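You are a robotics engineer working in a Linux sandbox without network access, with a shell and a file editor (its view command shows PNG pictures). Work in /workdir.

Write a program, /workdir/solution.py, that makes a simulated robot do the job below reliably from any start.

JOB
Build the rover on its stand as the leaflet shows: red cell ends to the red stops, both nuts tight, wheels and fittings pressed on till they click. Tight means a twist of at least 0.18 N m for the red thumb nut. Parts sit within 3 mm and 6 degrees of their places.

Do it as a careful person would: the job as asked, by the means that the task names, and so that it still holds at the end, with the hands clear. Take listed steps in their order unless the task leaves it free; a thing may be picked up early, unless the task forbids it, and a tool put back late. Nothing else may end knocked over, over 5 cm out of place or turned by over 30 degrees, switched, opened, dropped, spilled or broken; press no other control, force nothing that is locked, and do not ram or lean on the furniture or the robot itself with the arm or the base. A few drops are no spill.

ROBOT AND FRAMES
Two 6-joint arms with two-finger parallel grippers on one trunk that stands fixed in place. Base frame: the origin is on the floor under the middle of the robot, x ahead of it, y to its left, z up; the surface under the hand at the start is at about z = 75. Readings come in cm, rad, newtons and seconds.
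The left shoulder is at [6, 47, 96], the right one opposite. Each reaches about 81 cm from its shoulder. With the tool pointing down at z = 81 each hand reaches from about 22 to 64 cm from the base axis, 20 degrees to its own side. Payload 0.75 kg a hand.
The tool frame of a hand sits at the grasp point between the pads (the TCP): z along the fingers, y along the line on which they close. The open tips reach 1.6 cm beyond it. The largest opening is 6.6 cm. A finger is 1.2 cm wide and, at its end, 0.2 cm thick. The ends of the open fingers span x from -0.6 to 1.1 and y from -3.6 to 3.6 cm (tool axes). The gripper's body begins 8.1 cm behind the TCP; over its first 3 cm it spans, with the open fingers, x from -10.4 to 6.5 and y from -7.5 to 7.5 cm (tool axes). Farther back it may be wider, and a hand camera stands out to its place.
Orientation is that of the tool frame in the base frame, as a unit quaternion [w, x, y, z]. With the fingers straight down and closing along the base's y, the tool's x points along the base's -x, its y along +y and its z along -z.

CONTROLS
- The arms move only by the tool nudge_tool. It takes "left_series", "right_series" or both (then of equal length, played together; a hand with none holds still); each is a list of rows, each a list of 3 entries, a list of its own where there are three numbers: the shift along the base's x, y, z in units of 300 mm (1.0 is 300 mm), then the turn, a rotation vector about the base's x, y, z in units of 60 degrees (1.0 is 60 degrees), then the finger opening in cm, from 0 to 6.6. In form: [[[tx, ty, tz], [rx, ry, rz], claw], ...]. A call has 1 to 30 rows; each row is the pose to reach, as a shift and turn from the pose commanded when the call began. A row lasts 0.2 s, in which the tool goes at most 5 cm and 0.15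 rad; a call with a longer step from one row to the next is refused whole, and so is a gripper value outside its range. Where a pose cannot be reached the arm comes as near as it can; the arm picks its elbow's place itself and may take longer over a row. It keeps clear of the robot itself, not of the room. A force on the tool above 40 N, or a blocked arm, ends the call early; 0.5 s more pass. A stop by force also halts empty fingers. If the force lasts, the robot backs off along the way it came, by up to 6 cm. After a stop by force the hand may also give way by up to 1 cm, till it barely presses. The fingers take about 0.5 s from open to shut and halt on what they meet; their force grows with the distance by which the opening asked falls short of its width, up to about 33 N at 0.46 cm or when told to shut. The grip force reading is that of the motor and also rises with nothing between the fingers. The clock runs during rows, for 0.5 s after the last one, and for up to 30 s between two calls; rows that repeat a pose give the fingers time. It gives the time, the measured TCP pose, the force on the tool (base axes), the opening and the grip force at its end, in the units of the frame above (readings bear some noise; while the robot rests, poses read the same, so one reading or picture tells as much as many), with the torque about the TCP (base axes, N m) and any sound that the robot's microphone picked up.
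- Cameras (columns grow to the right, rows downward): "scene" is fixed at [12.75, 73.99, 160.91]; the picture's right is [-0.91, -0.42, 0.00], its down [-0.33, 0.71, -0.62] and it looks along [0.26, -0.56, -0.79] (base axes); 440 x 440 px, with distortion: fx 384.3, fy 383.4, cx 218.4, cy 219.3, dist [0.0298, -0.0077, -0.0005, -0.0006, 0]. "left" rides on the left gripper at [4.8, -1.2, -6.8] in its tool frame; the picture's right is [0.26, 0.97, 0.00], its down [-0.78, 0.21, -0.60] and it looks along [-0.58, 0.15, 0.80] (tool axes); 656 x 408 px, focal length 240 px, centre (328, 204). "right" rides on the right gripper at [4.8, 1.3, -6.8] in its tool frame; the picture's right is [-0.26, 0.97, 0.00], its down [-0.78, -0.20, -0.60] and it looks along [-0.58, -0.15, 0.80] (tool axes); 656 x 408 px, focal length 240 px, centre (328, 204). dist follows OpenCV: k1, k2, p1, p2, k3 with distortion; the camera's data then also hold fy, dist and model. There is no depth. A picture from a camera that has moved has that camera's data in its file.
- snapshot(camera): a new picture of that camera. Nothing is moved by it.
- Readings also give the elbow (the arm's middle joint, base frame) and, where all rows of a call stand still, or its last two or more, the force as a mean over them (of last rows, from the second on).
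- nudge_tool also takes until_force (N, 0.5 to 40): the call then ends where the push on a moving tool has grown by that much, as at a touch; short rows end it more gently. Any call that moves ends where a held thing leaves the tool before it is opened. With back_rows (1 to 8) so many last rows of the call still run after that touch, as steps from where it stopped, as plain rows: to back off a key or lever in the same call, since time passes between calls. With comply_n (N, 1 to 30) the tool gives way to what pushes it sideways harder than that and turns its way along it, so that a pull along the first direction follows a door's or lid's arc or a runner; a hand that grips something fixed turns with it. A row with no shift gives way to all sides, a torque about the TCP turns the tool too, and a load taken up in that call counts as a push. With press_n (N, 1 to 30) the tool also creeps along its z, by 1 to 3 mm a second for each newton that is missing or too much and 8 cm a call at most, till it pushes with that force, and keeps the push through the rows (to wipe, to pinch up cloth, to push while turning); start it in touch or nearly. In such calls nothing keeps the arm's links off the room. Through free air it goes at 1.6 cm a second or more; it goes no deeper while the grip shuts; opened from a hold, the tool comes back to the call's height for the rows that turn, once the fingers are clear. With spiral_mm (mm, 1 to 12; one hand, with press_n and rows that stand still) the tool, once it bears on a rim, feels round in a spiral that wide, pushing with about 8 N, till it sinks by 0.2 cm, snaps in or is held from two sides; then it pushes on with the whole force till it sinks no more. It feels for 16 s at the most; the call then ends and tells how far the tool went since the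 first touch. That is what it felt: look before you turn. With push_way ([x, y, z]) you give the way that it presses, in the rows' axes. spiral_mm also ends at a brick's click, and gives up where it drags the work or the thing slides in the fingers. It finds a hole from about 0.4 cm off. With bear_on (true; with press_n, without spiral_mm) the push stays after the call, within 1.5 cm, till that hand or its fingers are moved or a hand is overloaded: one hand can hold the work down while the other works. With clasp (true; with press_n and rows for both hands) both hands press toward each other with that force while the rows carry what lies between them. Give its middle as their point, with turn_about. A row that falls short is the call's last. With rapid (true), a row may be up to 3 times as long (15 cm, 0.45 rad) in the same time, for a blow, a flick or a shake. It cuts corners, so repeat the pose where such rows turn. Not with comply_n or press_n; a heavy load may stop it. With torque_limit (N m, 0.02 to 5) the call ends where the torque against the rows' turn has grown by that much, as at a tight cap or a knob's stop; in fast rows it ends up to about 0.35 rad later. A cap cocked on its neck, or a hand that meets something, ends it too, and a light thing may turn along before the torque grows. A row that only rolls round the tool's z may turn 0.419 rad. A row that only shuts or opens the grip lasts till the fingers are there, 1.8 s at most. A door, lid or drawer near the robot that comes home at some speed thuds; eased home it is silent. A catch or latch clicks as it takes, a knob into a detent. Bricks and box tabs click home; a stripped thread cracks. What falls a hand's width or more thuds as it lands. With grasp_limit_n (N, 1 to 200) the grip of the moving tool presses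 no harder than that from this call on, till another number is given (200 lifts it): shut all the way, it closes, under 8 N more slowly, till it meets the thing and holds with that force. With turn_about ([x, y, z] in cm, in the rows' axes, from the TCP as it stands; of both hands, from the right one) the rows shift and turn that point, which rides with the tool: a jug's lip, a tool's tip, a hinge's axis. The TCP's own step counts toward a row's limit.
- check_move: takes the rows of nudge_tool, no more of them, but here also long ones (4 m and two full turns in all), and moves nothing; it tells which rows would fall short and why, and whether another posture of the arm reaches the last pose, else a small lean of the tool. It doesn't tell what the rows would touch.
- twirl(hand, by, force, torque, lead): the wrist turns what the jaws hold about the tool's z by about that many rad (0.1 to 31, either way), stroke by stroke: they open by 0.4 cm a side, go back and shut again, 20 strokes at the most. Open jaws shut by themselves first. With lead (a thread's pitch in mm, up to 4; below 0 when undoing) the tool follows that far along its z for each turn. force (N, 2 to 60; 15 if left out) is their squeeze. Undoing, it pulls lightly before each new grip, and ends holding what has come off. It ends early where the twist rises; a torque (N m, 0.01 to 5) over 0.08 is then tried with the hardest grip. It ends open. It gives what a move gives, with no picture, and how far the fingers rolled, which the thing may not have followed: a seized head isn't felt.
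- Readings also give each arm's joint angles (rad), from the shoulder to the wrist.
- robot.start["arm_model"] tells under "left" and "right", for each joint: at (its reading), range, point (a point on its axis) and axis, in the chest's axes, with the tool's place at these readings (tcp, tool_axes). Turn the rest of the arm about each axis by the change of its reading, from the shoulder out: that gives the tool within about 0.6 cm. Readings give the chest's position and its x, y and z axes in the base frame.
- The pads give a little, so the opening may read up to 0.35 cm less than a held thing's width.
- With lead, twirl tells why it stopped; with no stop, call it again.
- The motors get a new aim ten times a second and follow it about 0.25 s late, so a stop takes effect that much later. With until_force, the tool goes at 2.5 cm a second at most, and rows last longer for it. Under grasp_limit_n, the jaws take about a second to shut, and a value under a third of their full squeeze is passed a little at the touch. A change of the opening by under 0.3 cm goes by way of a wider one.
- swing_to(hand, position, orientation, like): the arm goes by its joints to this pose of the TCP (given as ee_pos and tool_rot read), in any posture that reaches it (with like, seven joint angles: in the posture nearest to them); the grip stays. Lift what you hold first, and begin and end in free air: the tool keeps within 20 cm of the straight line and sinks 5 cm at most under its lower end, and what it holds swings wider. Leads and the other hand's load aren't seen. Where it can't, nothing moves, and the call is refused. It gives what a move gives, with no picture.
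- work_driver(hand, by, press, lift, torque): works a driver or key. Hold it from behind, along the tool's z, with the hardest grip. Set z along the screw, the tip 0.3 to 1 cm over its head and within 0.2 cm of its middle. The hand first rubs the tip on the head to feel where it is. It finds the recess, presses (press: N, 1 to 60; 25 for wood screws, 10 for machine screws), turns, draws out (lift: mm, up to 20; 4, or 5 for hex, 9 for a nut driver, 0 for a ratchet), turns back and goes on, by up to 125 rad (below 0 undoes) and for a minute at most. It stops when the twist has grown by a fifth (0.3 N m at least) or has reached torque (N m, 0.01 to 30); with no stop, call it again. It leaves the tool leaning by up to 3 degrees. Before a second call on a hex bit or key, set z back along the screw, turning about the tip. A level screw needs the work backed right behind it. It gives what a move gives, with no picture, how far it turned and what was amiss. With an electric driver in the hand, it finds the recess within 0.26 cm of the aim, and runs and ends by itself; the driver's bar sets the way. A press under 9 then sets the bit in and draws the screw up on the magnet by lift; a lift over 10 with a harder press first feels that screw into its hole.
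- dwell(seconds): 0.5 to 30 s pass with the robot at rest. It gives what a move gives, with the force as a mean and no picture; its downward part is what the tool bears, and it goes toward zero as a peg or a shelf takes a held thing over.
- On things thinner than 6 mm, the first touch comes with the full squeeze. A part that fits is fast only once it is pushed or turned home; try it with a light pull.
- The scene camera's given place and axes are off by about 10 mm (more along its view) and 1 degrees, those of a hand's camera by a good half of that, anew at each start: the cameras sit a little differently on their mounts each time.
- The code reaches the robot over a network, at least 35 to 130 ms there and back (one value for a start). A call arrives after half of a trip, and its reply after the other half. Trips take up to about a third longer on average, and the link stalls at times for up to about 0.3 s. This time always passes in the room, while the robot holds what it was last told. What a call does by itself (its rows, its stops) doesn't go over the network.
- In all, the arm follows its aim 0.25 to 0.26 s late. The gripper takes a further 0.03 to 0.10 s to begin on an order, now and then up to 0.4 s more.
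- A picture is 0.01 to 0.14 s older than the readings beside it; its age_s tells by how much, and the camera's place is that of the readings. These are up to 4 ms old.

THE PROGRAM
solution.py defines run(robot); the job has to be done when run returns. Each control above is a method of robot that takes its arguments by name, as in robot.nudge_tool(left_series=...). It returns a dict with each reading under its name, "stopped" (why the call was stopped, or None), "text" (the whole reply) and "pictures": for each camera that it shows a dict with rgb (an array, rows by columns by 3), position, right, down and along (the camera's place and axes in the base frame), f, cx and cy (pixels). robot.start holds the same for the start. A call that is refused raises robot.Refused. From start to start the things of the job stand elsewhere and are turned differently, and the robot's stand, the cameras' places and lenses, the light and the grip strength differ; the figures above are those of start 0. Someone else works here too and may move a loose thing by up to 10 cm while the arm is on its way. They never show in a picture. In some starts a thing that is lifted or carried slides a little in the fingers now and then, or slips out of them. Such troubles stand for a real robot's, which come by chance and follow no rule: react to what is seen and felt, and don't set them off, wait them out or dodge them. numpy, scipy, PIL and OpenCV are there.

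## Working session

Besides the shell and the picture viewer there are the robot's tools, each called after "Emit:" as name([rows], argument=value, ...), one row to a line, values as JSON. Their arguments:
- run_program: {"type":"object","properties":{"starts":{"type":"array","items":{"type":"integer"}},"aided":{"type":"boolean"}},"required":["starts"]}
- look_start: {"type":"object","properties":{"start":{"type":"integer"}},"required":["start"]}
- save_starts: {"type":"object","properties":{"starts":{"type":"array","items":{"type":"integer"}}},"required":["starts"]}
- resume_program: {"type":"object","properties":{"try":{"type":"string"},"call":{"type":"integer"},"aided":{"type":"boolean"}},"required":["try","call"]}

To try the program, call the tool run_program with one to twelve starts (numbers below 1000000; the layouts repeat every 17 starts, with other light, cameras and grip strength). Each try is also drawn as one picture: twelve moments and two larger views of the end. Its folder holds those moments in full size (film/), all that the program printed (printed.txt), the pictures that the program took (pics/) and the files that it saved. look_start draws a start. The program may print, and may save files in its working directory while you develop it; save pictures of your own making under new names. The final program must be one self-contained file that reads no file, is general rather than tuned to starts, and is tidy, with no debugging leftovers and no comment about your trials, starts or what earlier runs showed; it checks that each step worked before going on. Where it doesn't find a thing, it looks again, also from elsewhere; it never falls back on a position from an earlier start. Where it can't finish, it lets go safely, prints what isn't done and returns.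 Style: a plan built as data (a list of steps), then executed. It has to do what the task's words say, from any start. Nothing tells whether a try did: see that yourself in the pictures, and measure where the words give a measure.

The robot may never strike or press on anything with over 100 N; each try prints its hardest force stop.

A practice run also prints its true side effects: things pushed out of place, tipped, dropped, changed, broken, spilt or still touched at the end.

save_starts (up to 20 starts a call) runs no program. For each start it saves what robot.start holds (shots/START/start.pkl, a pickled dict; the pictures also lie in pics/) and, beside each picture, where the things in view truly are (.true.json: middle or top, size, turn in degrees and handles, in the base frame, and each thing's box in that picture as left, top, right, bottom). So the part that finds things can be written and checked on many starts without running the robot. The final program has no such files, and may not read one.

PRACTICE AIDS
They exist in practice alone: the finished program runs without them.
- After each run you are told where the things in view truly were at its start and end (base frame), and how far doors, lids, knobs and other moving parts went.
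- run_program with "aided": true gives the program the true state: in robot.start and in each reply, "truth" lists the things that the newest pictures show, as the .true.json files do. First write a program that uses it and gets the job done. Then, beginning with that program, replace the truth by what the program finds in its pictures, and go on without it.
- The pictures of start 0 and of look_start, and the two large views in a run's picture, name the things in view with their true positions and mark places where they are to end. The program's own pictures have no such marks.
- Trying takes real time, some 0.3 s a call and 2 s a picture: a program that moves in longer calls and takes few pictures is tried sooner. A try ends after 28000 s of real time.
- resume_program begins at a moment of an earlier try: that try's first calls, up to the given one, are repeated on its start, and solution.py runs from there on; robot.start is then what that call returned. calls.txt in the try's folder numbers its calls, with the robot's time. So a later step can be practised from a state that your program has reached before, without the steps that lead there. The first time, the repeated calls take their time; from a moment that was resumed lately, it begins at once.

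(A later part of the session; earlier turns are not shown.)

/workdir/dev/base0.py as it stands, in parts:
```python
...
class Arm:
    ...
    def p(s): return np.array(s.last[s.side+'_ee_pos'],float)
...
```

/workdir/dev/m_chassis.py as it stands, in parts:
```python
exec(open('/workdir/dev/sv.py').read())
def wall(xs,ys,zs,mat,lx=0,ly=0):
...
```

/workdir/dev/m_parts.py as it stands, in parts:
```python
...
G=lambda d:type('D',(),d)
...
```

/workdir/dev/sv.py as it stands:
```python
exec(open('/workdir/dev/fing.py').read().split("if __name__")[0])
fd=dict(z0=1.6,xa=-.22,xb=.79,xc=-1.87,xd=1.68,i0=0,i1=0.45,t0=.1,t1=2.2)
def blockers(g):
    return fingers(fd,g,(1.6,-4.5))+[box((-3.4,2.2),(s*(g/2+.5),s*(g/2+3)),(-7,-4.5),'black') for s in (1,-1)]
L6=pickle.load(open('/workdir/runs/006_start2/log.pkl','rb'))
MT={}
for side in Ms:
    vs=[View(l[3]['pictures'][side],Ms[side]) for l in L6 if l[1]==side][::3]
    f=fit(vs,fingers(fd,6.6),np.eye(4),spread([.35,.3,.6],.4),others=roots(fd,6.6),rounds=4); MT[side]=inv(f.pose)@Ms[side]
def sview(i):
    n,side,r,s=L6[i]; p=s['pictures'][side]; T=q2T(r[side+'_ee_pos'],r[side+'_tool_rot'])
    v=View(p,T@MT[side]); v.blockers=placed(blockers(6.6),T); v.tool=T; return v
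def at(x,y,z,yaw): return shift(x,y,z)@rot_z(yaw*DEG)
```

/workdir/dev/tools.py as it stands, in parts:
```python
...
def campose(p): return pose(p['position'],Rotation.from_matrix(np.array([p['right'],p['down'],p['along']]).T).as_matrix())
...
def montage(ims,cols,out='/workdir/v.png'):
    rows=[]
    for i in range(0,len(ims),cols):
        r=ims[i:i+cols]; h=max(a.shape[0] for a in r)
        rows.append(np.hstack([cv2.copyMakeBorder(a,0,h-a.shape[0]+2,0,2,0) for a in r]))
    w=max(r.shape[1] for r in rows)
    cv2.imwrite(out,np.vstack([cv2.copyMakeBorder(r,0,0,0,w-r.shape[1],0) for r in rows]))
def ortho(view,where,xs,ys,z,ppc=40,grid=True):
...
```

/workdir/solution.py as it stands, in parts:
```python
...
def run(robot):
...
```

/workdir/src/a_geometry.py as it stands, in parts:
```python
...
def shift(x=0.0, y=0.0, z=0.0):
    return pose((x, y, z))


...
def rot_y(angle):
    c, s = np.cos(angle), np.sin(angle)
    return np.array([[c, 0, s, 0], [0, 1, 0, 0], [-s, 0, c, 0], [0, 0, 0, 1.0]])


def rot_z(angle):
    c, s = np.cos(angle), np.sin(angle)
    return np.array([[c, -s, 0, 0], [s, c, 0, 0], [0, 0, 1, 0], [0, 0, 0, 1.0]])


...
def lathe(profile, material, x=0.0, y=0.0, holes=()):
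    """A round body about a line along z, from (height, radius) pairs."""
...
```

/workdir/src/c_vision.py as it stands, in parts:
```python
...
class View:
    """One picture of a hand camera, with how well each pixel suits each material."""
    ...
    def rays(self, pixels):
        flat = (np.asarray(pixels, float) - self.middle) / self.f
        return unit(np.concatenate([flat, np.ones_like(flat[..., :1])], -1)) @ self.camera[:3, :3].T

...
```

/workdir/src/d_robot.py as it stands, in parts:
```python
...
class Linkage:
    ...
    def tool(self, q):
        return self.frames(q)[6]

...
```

```bash
cd /workdir; ls shots/2 shots/2/pics; cat shots/2/pics/*scene*.true.json | head -c 1800
```

```text
shots/2:
pics
start.pkl

shots/2/pics:
000_left.json
000_left.png
000_left.true.json
000_right.json
000_right.png
000_right.true.json
000_scene.json
000_scene.png
000_scene.true.json
{"time_s": 0.0, "things": [{"name": "build stand", "centre": [47.5, 20.0, 76.8], "size": [10.0, 15.0, 3.6], "yaw": -90.0, "tilt": 0, "foot_top_z": [75.0, 78.6], "box": [173, 148, 241, 205]}, {"name": "orange chassis", "centre": [47.4, 56.3, 77.4], "size": [11.6, 20.9, 4.0], "yaw": -90.0, "tilt": 0, "foot_top_z": [75.4, 79.4], "box": [103, 35, 186, 101]}, {"name": "blue deck", "centre": [50.6, 37.6, 77.7], "size": [11.2, 19.0, 3.0], "yaw": -158.0, "tilt": 0, "foot_top_z": [76.2, 79.2], "box": [147, 83, 225, 150]}, {"name": "gear motor", "centre": [48.1, -0.7, 76.6], "size": [2.5, 2.5, 6.8], "yaw": -172.0, "tilt": 90, "foot_top_z": [75.4, 77.9], "box": [237, 227, 255, 253]}, {"name": "gear motor", "centre": [48.1, -9.9, 76.6], "size": [2.5, 2.5, 6.8], "yaw": -172.0, "tilt": 90, "foot_top_z": [75.4, 77.9], "box": [255, 260, 274, 286]}, {"name": "gear motor", "centre": [42.7, -0.7, 76.6], "size":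 [2.5, 2.5, 6.8], "yaw": -172.0, "tilt": 90, "foot_top_z": [75.4, 77.9], "box": [218, 238, 235, 254]}, {"name": "gear motor", "centre": [42.7, -9.9, 76.6], "size": [2.5, 2.5, 6.8], "yaw": -172.0, "tilt": 90, "foot_top_z": [75.4, 77.9], "box": [241, 275, 256, 297]}, {"name": "teal cell", "centre": [48.1, -18.9, 76.3], "size": [1.8, 1.8, 6.5], "yaw": -160.0, "tilt": 90, "foot_top_z": [75.4, 77.2], "box": [275, 293, 295, 320]}, {"name": "teal cell", "centre": [42.7, -18.9, 76.3], "size": [1.8, 1.8, 6.5], "yaw": -160.0, "tilt": 90, "foot_top_z": [75.4, 77.2], "box": [256, 304, 276, 331]}, {"name": "rover wheel", "centre": [55.1, 0.8, 78.4], "size": [5.9, 5.9, 3.4], "yaw": -103.0, "tilt": 90, "foot_top_z": [75.4, 81.3], "box": [259, 214, 283, 233]}, {"name": "rover wheel", "centre": [55.1, -5.9, 78.4], "size": [5.9, 5.9, 3.4], "yaw": -103.0, "tilt": 90, "foot_top_z": [75.4, 81.3], "box":
```

View /workdir/start0/pics/000_scene.png

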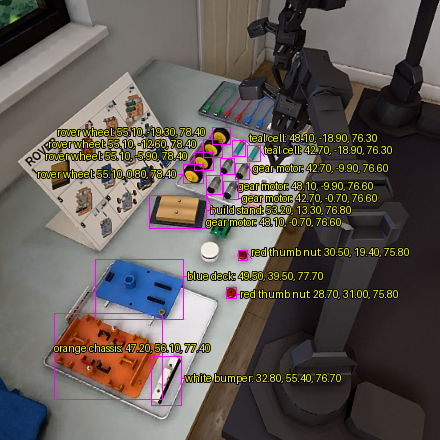

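```bash
cd /workdir; cat > /tmp/a.py <<'E'
exec(open('/workdir/dev/tools.py').read())
L=pickle.load(open('/workdir/runs/010_start17/log.pkl','rb'))
ims=[p['rgb'][::-1,::-1,::-1].copy() for s,r,p in L]
montage([ims[i] for i in (0,1,3,4,5,8)],2)
E
python /tmp/a.py
```

```text
(no output)
```

View /workdir/v.png

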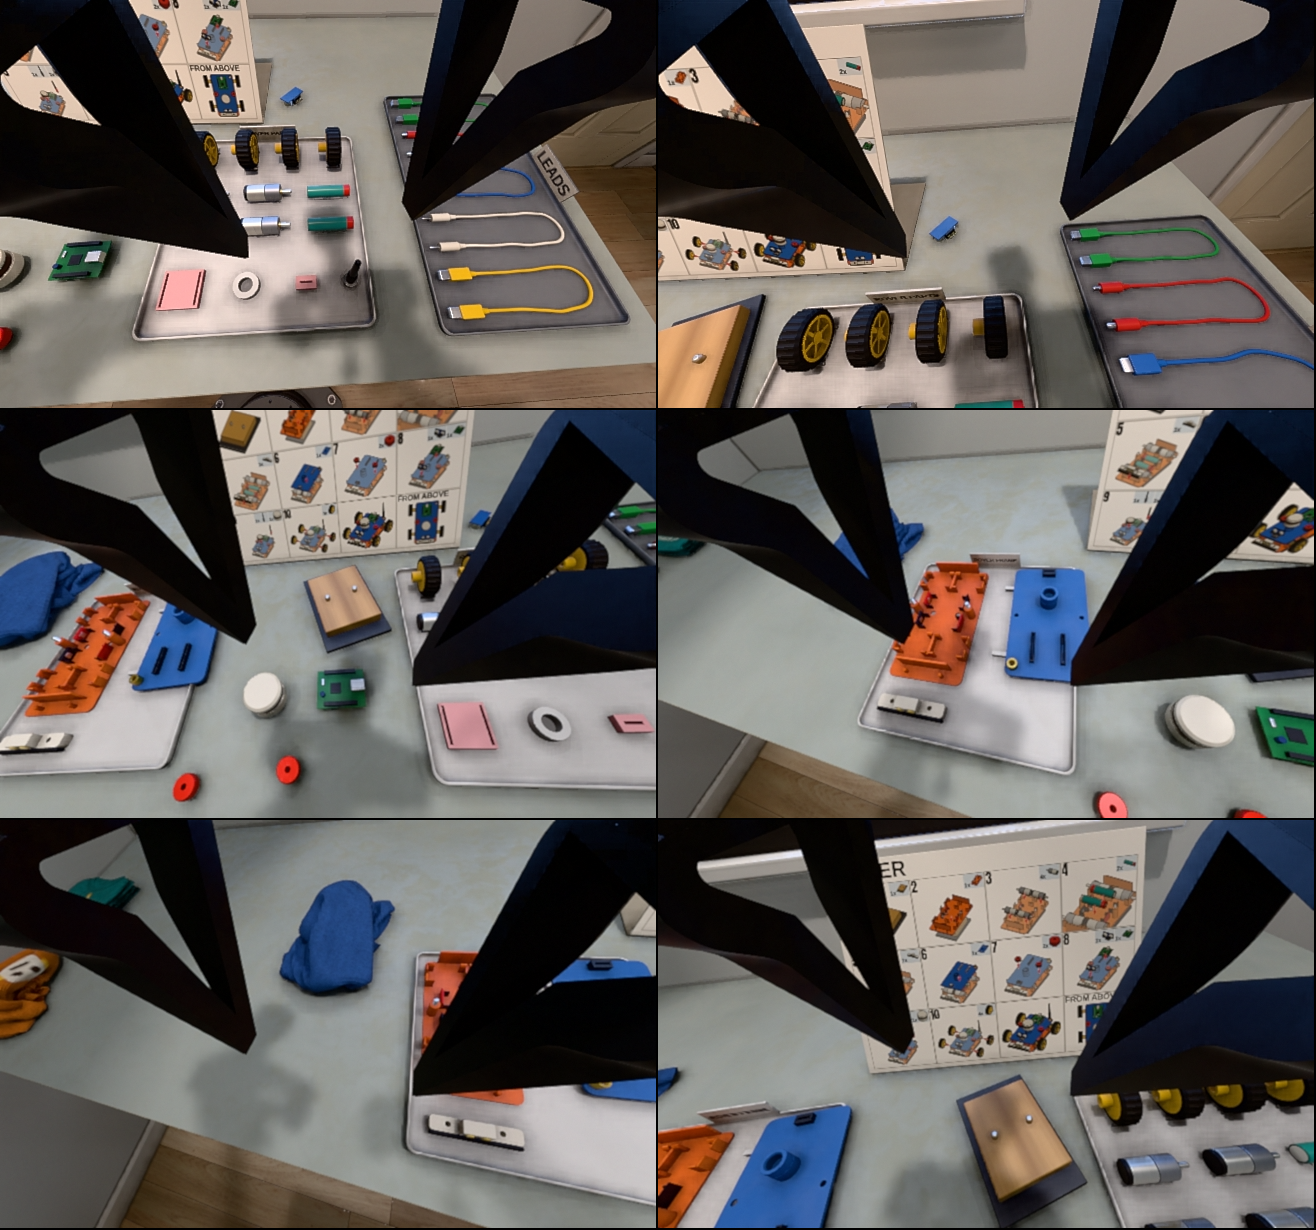

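```bash
cd /workdir; cat > /tmp/a.py <<'E'
exec(open('/workdir/dev/sv.py').read())
ims=[]
for i in (33,34,35,36,48,49,50,51,52,53,54,55):
    v=sview(i); im=np.clip(v.rgb,0,255).astype(np.uint8)[::-1,::-1,::-1]
    ims.append(cv2.resize(im[120:400,150:510],None,fx=0.9,fy=0.9,interpolation=cv2.INTER_AREA)); cv2.putText(ims[-1],str(i),(3,14),0,0.5,(0,255,255),1)
    print(i,L6[i][0],L6[i][1],v.tool[:3,3],v.camera[:3,3],v.camera[:3,2])
montage(ims,4)
E
python /tmp/a.py; cat dev/m_parts.py | head -40
```

```text
33 sensor left [43.11 10.77 81.04] [39.69  9.83 88.1 ] [ 0.42  0.15 -0.89]
34 sensor left [40.22 11.01 81.54] [33.39 10.11 85.4 ] [ 0.85  0.15 -0.5 ]
35 sensor left [40.56 11.93 81.56] [39.76 18.77 85.44] [ 0.14 -0.85 -0.5 ]
36 sensor left [40.08 12.11 81.48] [34.82 17.01 84.75] [ 0.69 -0.59 -0.42]
48 ant right [ 34.83 -17.26  85.87] [ 31.38 -17.39  93.75] [ 0.43  0.   -0.9 ]
49 ant right [ 30.87 -17.95  85.52] [ 23.67 -16.85  90.11] [ 0.85 -0.15 -0.51]
50 ant right [ 32.37 -20.16  85.48] [ 31.43 -27.35  90.11] [ 0.13  0.85 -0.51]
51 ant right [ 30.52 -19.74  85.31] [ 24.04 -23.77  89.28] [ 0.77  0.46 -0.43]
52 lidar right [ 38.68 -24.94  84.36] [ 35.29 -25.09  92.27] [ 0.42  0.01 -0.91]
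53 lidar right [ 34.93 -25.82  84.4 ] [ 27.74 -24.72  89.01] [ 0.85 -0.15 -0.51]
54 lidar right [ 36.52 -28.17  84.69] [ 35.56 -35.39  89.27] [ 0.13  0.85 -0.51]
55 lidar right [ 34.65 -27.52  84.27] [ 28.21 -31.64  88.22] [ 0.77  0.47 -0.43]
exec(open('/workdir/dev/m_chassis.py').read().split("if __name__")[0])
G=lambda d:type('D',(),d)
def stand(d):
    g=G(d); return [slab((-7.5,7.5),(-5,5),(-g.h,-g.wz),.15,'slate'),slab((-g.wx,g.wx),(-g.wy,g.wy),(-g.wz,0),.1,'wood')]+[lathe([(0,g.r),(g.z1,g.r),(3.6-g.h,g.r1)],'metal',0,s*g.y) for s in (1,-1)]
def deck(d):
    g=G(d); z=g.t
    S=[slab((-9.5,9.5),(-5.6,5.6),(0,z),g.cr,'blue',[rod((0,z),g.hr,'open',0,s*g.hy) for s in (1,-1)]),
     rod((z,g.mz),g.mr,'blue',g.mx,0,[rod((g.mz-1.2,g.mz),g.mi,'open',g.mx,0)]),
     box((g.s0,g.s1),(-g.sy,g.sy),(z,g.sz),'slate'),
     rod((z,g.az),g.ar,'yellow',g.ax,g.ay,[rod((z,g.az),g.ai,'open',g.ax,g.ay)])]
    return S+[box((g.h0,g.h1),(s*g.hi,s*g.ho),(z,g.hz),'black') for s in (1,-1)]
def bumper(d):
    g=G(d)
    return [slab((-g.b,g.f),(-4.8,4.8),(0,g.t),g.cr,'white',[rod((0,g.t),g.hr,'open',0,s*2.8) for s in (1,-1)]),
     box((-g.kb,g.kf),(-g.ky,g.ky),(g.t,2.7),'white'),box((g.f,g.sf),(-g.sy,g.sy),(g.s0,g.s1),'black')]+[
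     rod((g.kf,g.lx),g.lr,'yellow').at(shift(0,s*g.ly,g.lz)@rot_y(PI/2)) for s in (1,-1)]
def nut(d):
    g=G(d); return [rod((g.z,1.6),g.r,'red',holes=[rod((g.z,1.6),g.hr,'open')]),rod((0,g.z),g.fr,'red')]
def board(d):
    g=G(d); z=g.z
    return [box((-g.l,g.l),(-2.4,2.4),(z-.16,z),'green'),box((g.u0,g.u1),(-g.uy,g.uy),(z,2.2),'metal'),box((g.c0,g.c1),(-g.cy,g.cy),(z,g.cz),'black'),
      rod((z,g.kz),g.kr,'slate',g.kx,g.ky),box((g.q0,g.q1),(g.qa,g.qb),(z,g.qz),'metal')]+[box((g.h0,g.h1),(s*g.hi,s*g.ho),(z,g.hz),'black') for s in (1,-1)]+[
      box((g.h0,g.h1),(s*g.pi,s*g.po),(g.pz,z-.16),'black') for s in (1,-1)]
def sensor(d):
    g=G(d)
    return [box((g.px,g.px+.16),(-g.py,g.py),(g.z0,g.z1),'blue'),box((g.b0,g.b1),(-g.by,g.by),(g.bz,g.z0),'black'),box((-.04,.04),(-g.iy,g.iy),(0,g.bz),'yellow')]+[
     rod((g.px+.16,g.ex),g.er,'metal').at(shift(0,s*g.ey,(g.z0+g.z1)/2)@rot_y(PI/2)) for s in (1,-1)]
def motor(d):
    g=G(d); return [rod((0,g.z0),g.r0,'black'),rod((g.z0,g.z1),g.r1,'metal'),rod((g.z1,g.z2),1.25,'metal'),rod((g.z2,g.z3),g.r3,'yellow'),rod((g.z3,g.l),g.r4,'metal')]
def cell(d):
    g=G(d); return [rod((0,g.z0),.9,'teal'),rod((g.z0,g.z1),g.r,'red'),rod((g.z1,6.5),g.r1,'metal')]
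def wheel(d):
    g=G(d); return [rod((0,g.z0),g.r0,'yellow'),rod((g.z0,g.z5),g.r1,'yellow'),lathe([(g.z1,g.r2),(g.z2,g.r),(g.z3,g.r),(g.z4,g.r2)],'black')]
def antenna(d):
    g=G(d); return [rod((g.z0,g.z1),g.r0,'black'),lathe([(g.z1,g.r1),(g.z2-.2,g.r2),(g.z2,g.r2*.5)],'black')]
def lidar(d):
    g=G(d); return [rod((g.z0,g.z1),g.r,'white'),rod((g.z1,g.z2),g.r1,'slate'),lathe([(g.z2,g.r2),(g.z3,g.r2),(g.z4,g.r3)],'white')]
LY=rot_x(PI/2)
P=dict(
 stand=(stand,dict(h=2.7,wz=1.8,wx=5.5,wy=4.1,r=.38,z1=.7,r1=.22,y=2.2),[(i,at(47.5,20.4,77.6,0)) for i in (20,21,22)],['y']),
```

View /workdir/v.png

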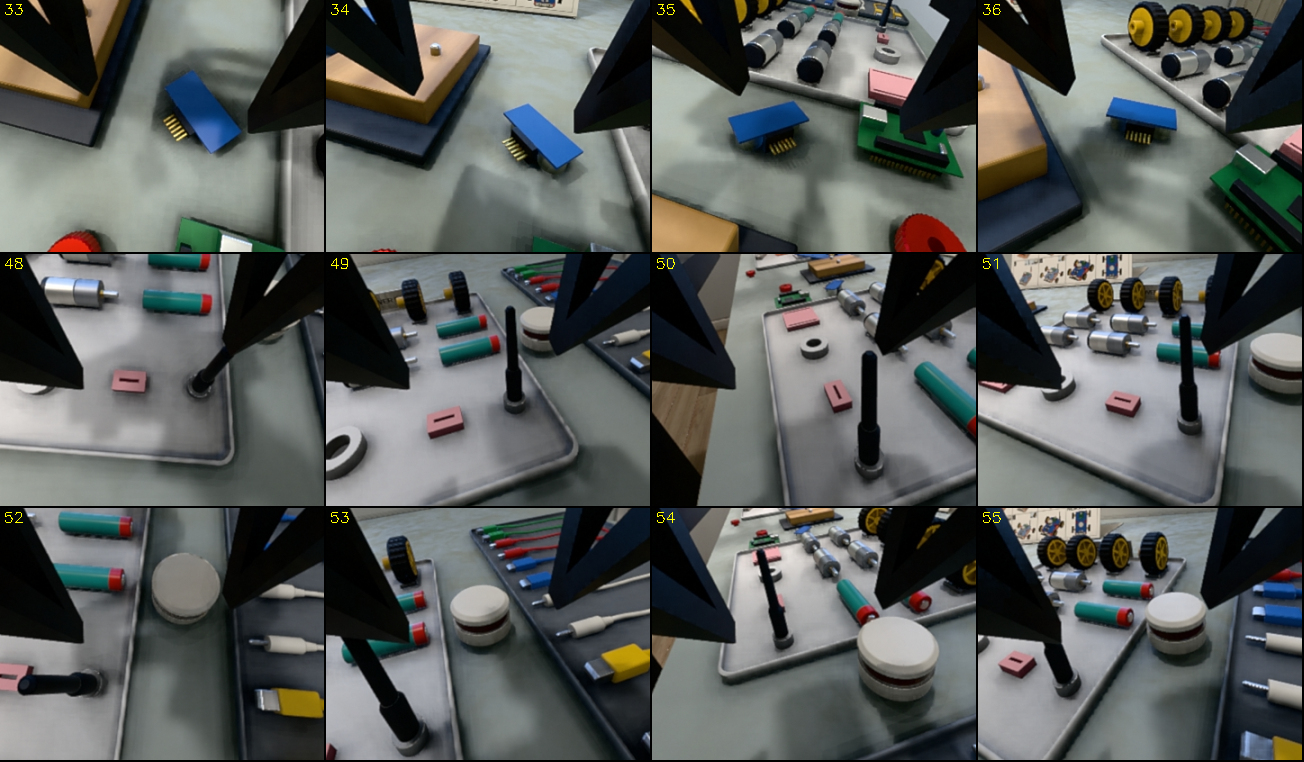

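```bash
cd /workdir; sed -n 40,61p dev/m_parts.py
```

```text
 stand=(stand,dict(h=2.7,wz=1.8,wx=5.5,wy=4.1,r=.38,z1=.7,r1=.22,y=2.2),[(i,at(47.5,20.4,77.6,0)) for i in (20,21,22)],['y']),
 deck=(deck,dict(t=.3,cr=1.,hr=.33,hy=4.7,mz=3.,mr=1.2,mx=2.4,mi=.85,s0=7.6,s1=8.8,sy=1.1,sz=1.1,az=1.4,ar=.65,ax=-8.3,ay=4.5,ai=.35,h0=-7.6,h1=-3.2,hi=1.75,ho=2.25,hz=1.),[(i,at(50.6,38.2,76.2,112)) for i in (16,17,18,19)],['hy','t']),
 bumper=(bumper,dict(b=.85,f=.85,t=1.35,cr=.4,hr=.33,kb=.75,kf=.75,ky=1.6,sf=1.3,sy=4.7,s0=.3,s1=1.3,lx=.95,lr=.45,ly=.8,lz=2.1),[(i,at(32.5,54.3,75.4,165)) for i in (23,24,25,26)],[]),
 nut=(nut,dict(z=.4,r=1.28,hr=.3,fr=.8),[(i,at(28.1,31.6,75,0)) for i in (27,28)]+[(i,at(34.9,14.1,75,0)) for i in (29,30)],[]),
 board=(board,dict(z=1.25,l=3.,u0=-3.05,u1=-1.5,uy=.6,c0=0,c1=1.3,cy=.65,cz=1.38,kz=1.8,kr=.3,kx=2.2,ky=.9,q0=2.,q1=2.3,qa=-1.,qb=-.25,qz=1.4,h0=-2.,h1=2.,hi=1.75,ho=2.25,hz=1.8,pi=1.87,po=2.13,pz=.7),[(i,at(35,7.2,75,180)) for i in (29,30,31,32)],[]),
 motor=(motor,dict(z0=.35,r0=1.2,z1=3.1,r1=1.22,z2=5.2,z3=5.45,r3=.35,l=6.8,r4=.22),[(i,shift(42.7,-9.9+3.4,76.65)@LY) for i in (37,38,39,40)]+[(i,shift(48.1,-9.9+3.4,76.65)@LY) for i in (37,38,39,40)],['l']),
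 cell=(cell,dict(z0=5.4,z1=6.4,r=.9,r1=.4),[(i,shift(x,-18.9+3.25,76.3)@LY) for i in (41,42,43,44) for x in (42.7,48.1)],[]),
 wheel=(wheel,dict(z0=1.1,r0=.7,z5=3.4,r1=2.1,z1=1.15,r2=2.6,z2=1.45,r=2.93,z3=3.05,z4=3.35),[(i,shift(55.1,y+1.7,78.35)@LY) for i in (45,46,47) for y in (-12.6,-19.3)],['z5']),
)
def run(name,show=True):
    build,d,obs0,fixed=P[name]; obs=[]; S=build(d)
    for i,T in obs0:
        v=sview(i); f=fit([v],S,T,spread(.45,1.5),rounds=4,tries=3000); obs.append(dict(view=v,pose=f.pose,pose0=T,cov=spread(.45,1.5)))
    for reach in (6,5,4,3,2): 
        if reach==2: print(name,end=' ')
        d=refine_dims(build,d,obs,free=[k for k in d if k not in fixed],rounds=3,sig=.25,reach=reach,verbose=reach==2)
    pickle.dump((d,[o['pose'] for o in obs]),open(f'dev/{name}.pkl','wb'))
    return [draw(o['view'],placed(build(d),o['pose']),scale=400) for o in obs[:4]]
if __name__=='__main__':
    ims=[]
    for n in sys.argv[1:]: r=run(n); ims+=r+[r[0][:1,:1]]*(4-len(r))
    montage(ims,4)
```

```bash
cd /workdir; cat > dev/m_small.py <<'E'
exec(open('/workdir/dev/m_parts.py').read().split("if __name__")[0])
def sensor(d):
    g=G(d)
    return [box((g.px,g.px+.16),(-2.25,2.25),(g.z0,g.z1),'blue'),box((g.b0,g.b1),(-g.by,g.by),(g.bz,g.z0),'black'),box((-.03,.03),(-g.iy,g.iy),(0,g.bz),'yellow')]+[
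     rod((g.px+.16,g.ex),g.er,'metal').at(shift(0,s*g.ey,(g.z0+g.z1)/2)@rot_y(PI/2)) for s in (1,-1)]
def antenna(d):
    g=G(d); return [rod((0,g.z0),g.rr,'metal'),rod((g.z0,g.z1),g.r0,'black'),lathe([(g.z1,g.r1),(g.z2-.2,g.r2),(g.z2,g.r2*.55)],'black')]
def lidar(d):
    g=G(d); return [rod((g.z0,g.z1),g.r,'white'),rod((g.z1,g.z2),g.r1,'slate'),lathe([(g.z2,g.r2),(g.z3,g.r2),(3.8,g.r3)],'white')]
def tri(obs):
    A=np.zeros((3,3)); b=np.zeros(3)
    for i,(u,v_) in obs:
        v=sview(i); r=v.rays(np.array([655-(150+u/.9),407-(120+v_/.9)])); M=np.eye(3)-np.outer(r,r); A+=M; b+=M@v.camera[:3,3]
    return np.linalg.solve(A,b)
if __name__=='__main__':
    print('sensor',tri([(33,(202,111)),(34,(542-326,137)),(35,(768-652,120)),(36,(1141-978,112))]))
    print('ant foot',tri([(48,(199,387-254)),(49,(514-326,403-254)),(50,(869-652,462-254)),(51,(1189-978,422-254))]))
    print('ant top',tri([(49,(510-326,307-254)),(50,(869-652,351-254)),(51,(1186-978,317-254))]))
    print('lidar',tri([(52,(186,583-508)),(53,(480-326,601-508)),(54,(898-652,643-508)),(55,(1176-978,609-508))]))
E
python dev/m_small.py
```

```text
Traceback (most recent call last):
  File "/workdir/dev/m_small.py", line 1, in <module>
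    exec(open('/workdir/dev/m_parts.py').read().split("if __name__")[0])
    ~~~~^^^^^^^^^^^^^^^^^^^^^^^^^^^^^^^^^^^^^^^^^^^^^^^^^^^^^^^^^^^^^^^^
  File "<string>", line 1
    exec(open('/workdir/dev/m_chassis.py').read().split("
                                                        ^
SyntaxError: unterminated string literal (detected at line 1)
```

```bash
cd /workdir; sed -i '1s/.*/exec(open("\/workdir\/dev\/m_parts.py").read().split("\\nif __name__")[0])/' dev/m_small.py; python dev/m_small.py
```

```text
sensor [43.79  8.56 75.88]
ant foot [ 34.98 -20.69  76.02]
ant top [ 34.87 -20.49  84.41]
lidar [ 41.87 -26.66  78.73]
```

```bash
cd /workdir; cat >> dev/m_small.py <<'E'
    v=sview(33); ends=[v.rays(np.array([655-(150+u/.9),407-(120+w/.9)])) for u,w in ((178,78),(228,143))]
    pts=[v.camera[:3,3]+r*(75.88-v.camera[2,3])/r[2] for r in ends]; d=pts[1]-pts[0]; print(d,np.degrees(np.arctan2(d[1],d[0])))
    yaw=np.degrees(np.arctan2(d[1],d[0]))+90
    P['sensor']=(sensor,dict(px=-.7,z0=.9,z1=2.9,b0=-.5,b1=.3,by=.9,bz=.6,iy=.7,ex=.66,er=.8,ey=1.3),[(i,at(43.79,8.56,75.88,yaw)@rot_y(PI/2)@shift(.7,0,-1.9)) for i in (33,34,35,36)],[])
    P['antenna']=(antenna,dict(z0=.9,rr=.75,z1=3.2,r0=.5,r1=.38,r2=.3,z2=9.1),[(i,at(34.95,-20.65,75.3,0)) for i in (48,49,50,51,54,55)],['z0'])
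    P['lidar']=(lidar,dict(z0=1.,z1=2.1,r=2.2,z2=2.9,r1=2.,r2=2.2,z3=3.5,r3=1.9),[(i,at(41.87,-26.66,74.93,0)) for i in (52,53,54,55)],[])
    ims=[]
    for n in ('sensor','antenna','lidar'): r=run(n); ims+=[cv2.resize(a,None,fx=.8,fy=.8) for a in r]
    montage(ims,4)
E
python dev/m_small.py
```

```text
sensor [43.79  8.56 75.88]
ant foot [ 34.98 -20.69  76.02]
ant top [ 34.87 -20.49  84.41]
lidar [ 41.87 -26.66  78.73]
[-3.2  -3.43  0.  ] -132.995139193004
sensor score 0.59 px=-0.627(0.03) z0=1.102(0.02) z1=3.202(0.03) b0=-0.611(0.03) b1=0.560(0.04) by=0.901 bz=0.717 iy=0.714 ex=1.084(0.04) er=0.793(0.02) ey=1.326(0.02)
antenna score 0.80 rr=0.890 z1=3.555(0.06) r0=0.587 r1=0.411 r2=0.307 z2=8.761(0.09)
lidar score 0.65 z0=0.951(0.04) z1=2.231(0.03) r=2.388(0.03) z2=3.005(0.02) r1=2.383(0.03) r2=2.378(0.03) z3=3.483(0.04) r3=2.145(0.03)
```

View /workdir/v.png

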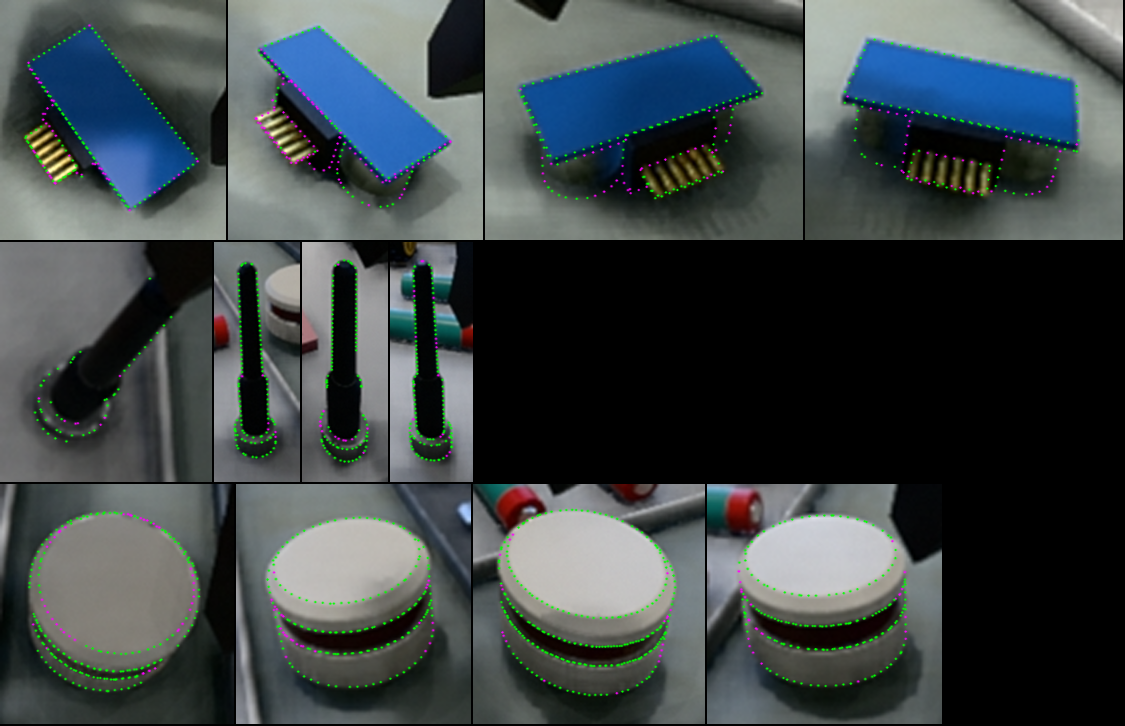

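```bash
cd /workdir; python - <<'E'
import json,glob
seen={}
for f in glob.glob('shots/*/pics/*.true.json'):
    for t in json.load(open(f))['things']: seen.setdefault(t['name'],(t['size'],t['foot_top_z'],t['tilt']))
print(seen)
E
cat > /tmp/a.py <<'E'
exec(open('/workdir/dev/tools.py').read())
# rectified plan view of the trays from the surveys
ims=[]
for s,i in ((17,0),(17,4)):
    L=pickle.load(open(f'/workdir/runs/010_start{s}/log.pkl','rb')); side,r,p=L[i]
    v=View(p,campose(p))
    ims.append(ortho(v,rot_z(-PI/2),(-8,44) if i==0 else (-72,-20),(24,72),75.6,ppc=12,grid=False))
montage(ims,2)
E
python /tmp/a.py
```

```text
{'build stand': ([10.0, 15.0, 3.6], [75.0, 78.6], 0), 'orange chassis': ([11.6, 20.9, 4.0], [75.4, 79.4], 0), 'blue deck': ([11.2, 19.0, 3.0], [76.2, 79.2], 0), 'gear motor': ([2.5, 2.5, 6.8], [75.4, 77.9], 90), 'teal cell': ([1.8, 1.8, 6.5], [75.4, 77.2], 90), 'rover wheel': ([5.9, 5.9, 3.4], [75.4, 81.3], 90), 'red thumb nut': ([2.6, 2.6, 1.6], [75.0, 76.6], 0), 'white bumper': ([9.6, 2.2, 2.7], [75.4, 78.1], 0)}
```

View /workdir/v.png

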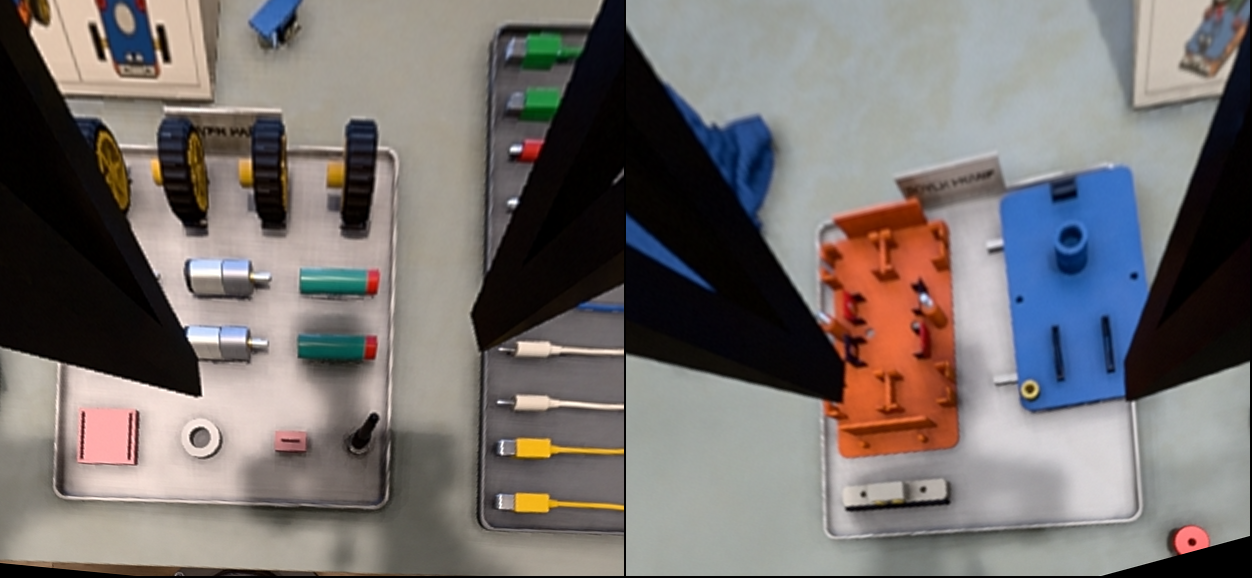

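```bash
cd /workdir; grep -rhi "laser\|rover board" runs/*/*.json runs/*/pics/*.json start0/pics/*.json 2>/dev/null | grep -o '{"name": "[a-z ]*\(laser scanner\|rover board\)[^}]*}' | head -4; ls runs/010_start17 runs/010_start17/pics | head -30
```

```text
runs/010_start17:
calls.txt
film
film.png
log.pkl
pics
printed.txt
solution.py

runs/010_start17/pics:
000_left.json
000_left.png
000_right.json
000_right.png
000_scene.json
000_scene.png
002_right.json
002_right.png
004_right.json
004_right.png
006_right.json
006_right.png
010_left.json
010_left.png
012_left.json
012_left.png
014_left.json
014_left.png
017_left.json
017_left.png
```

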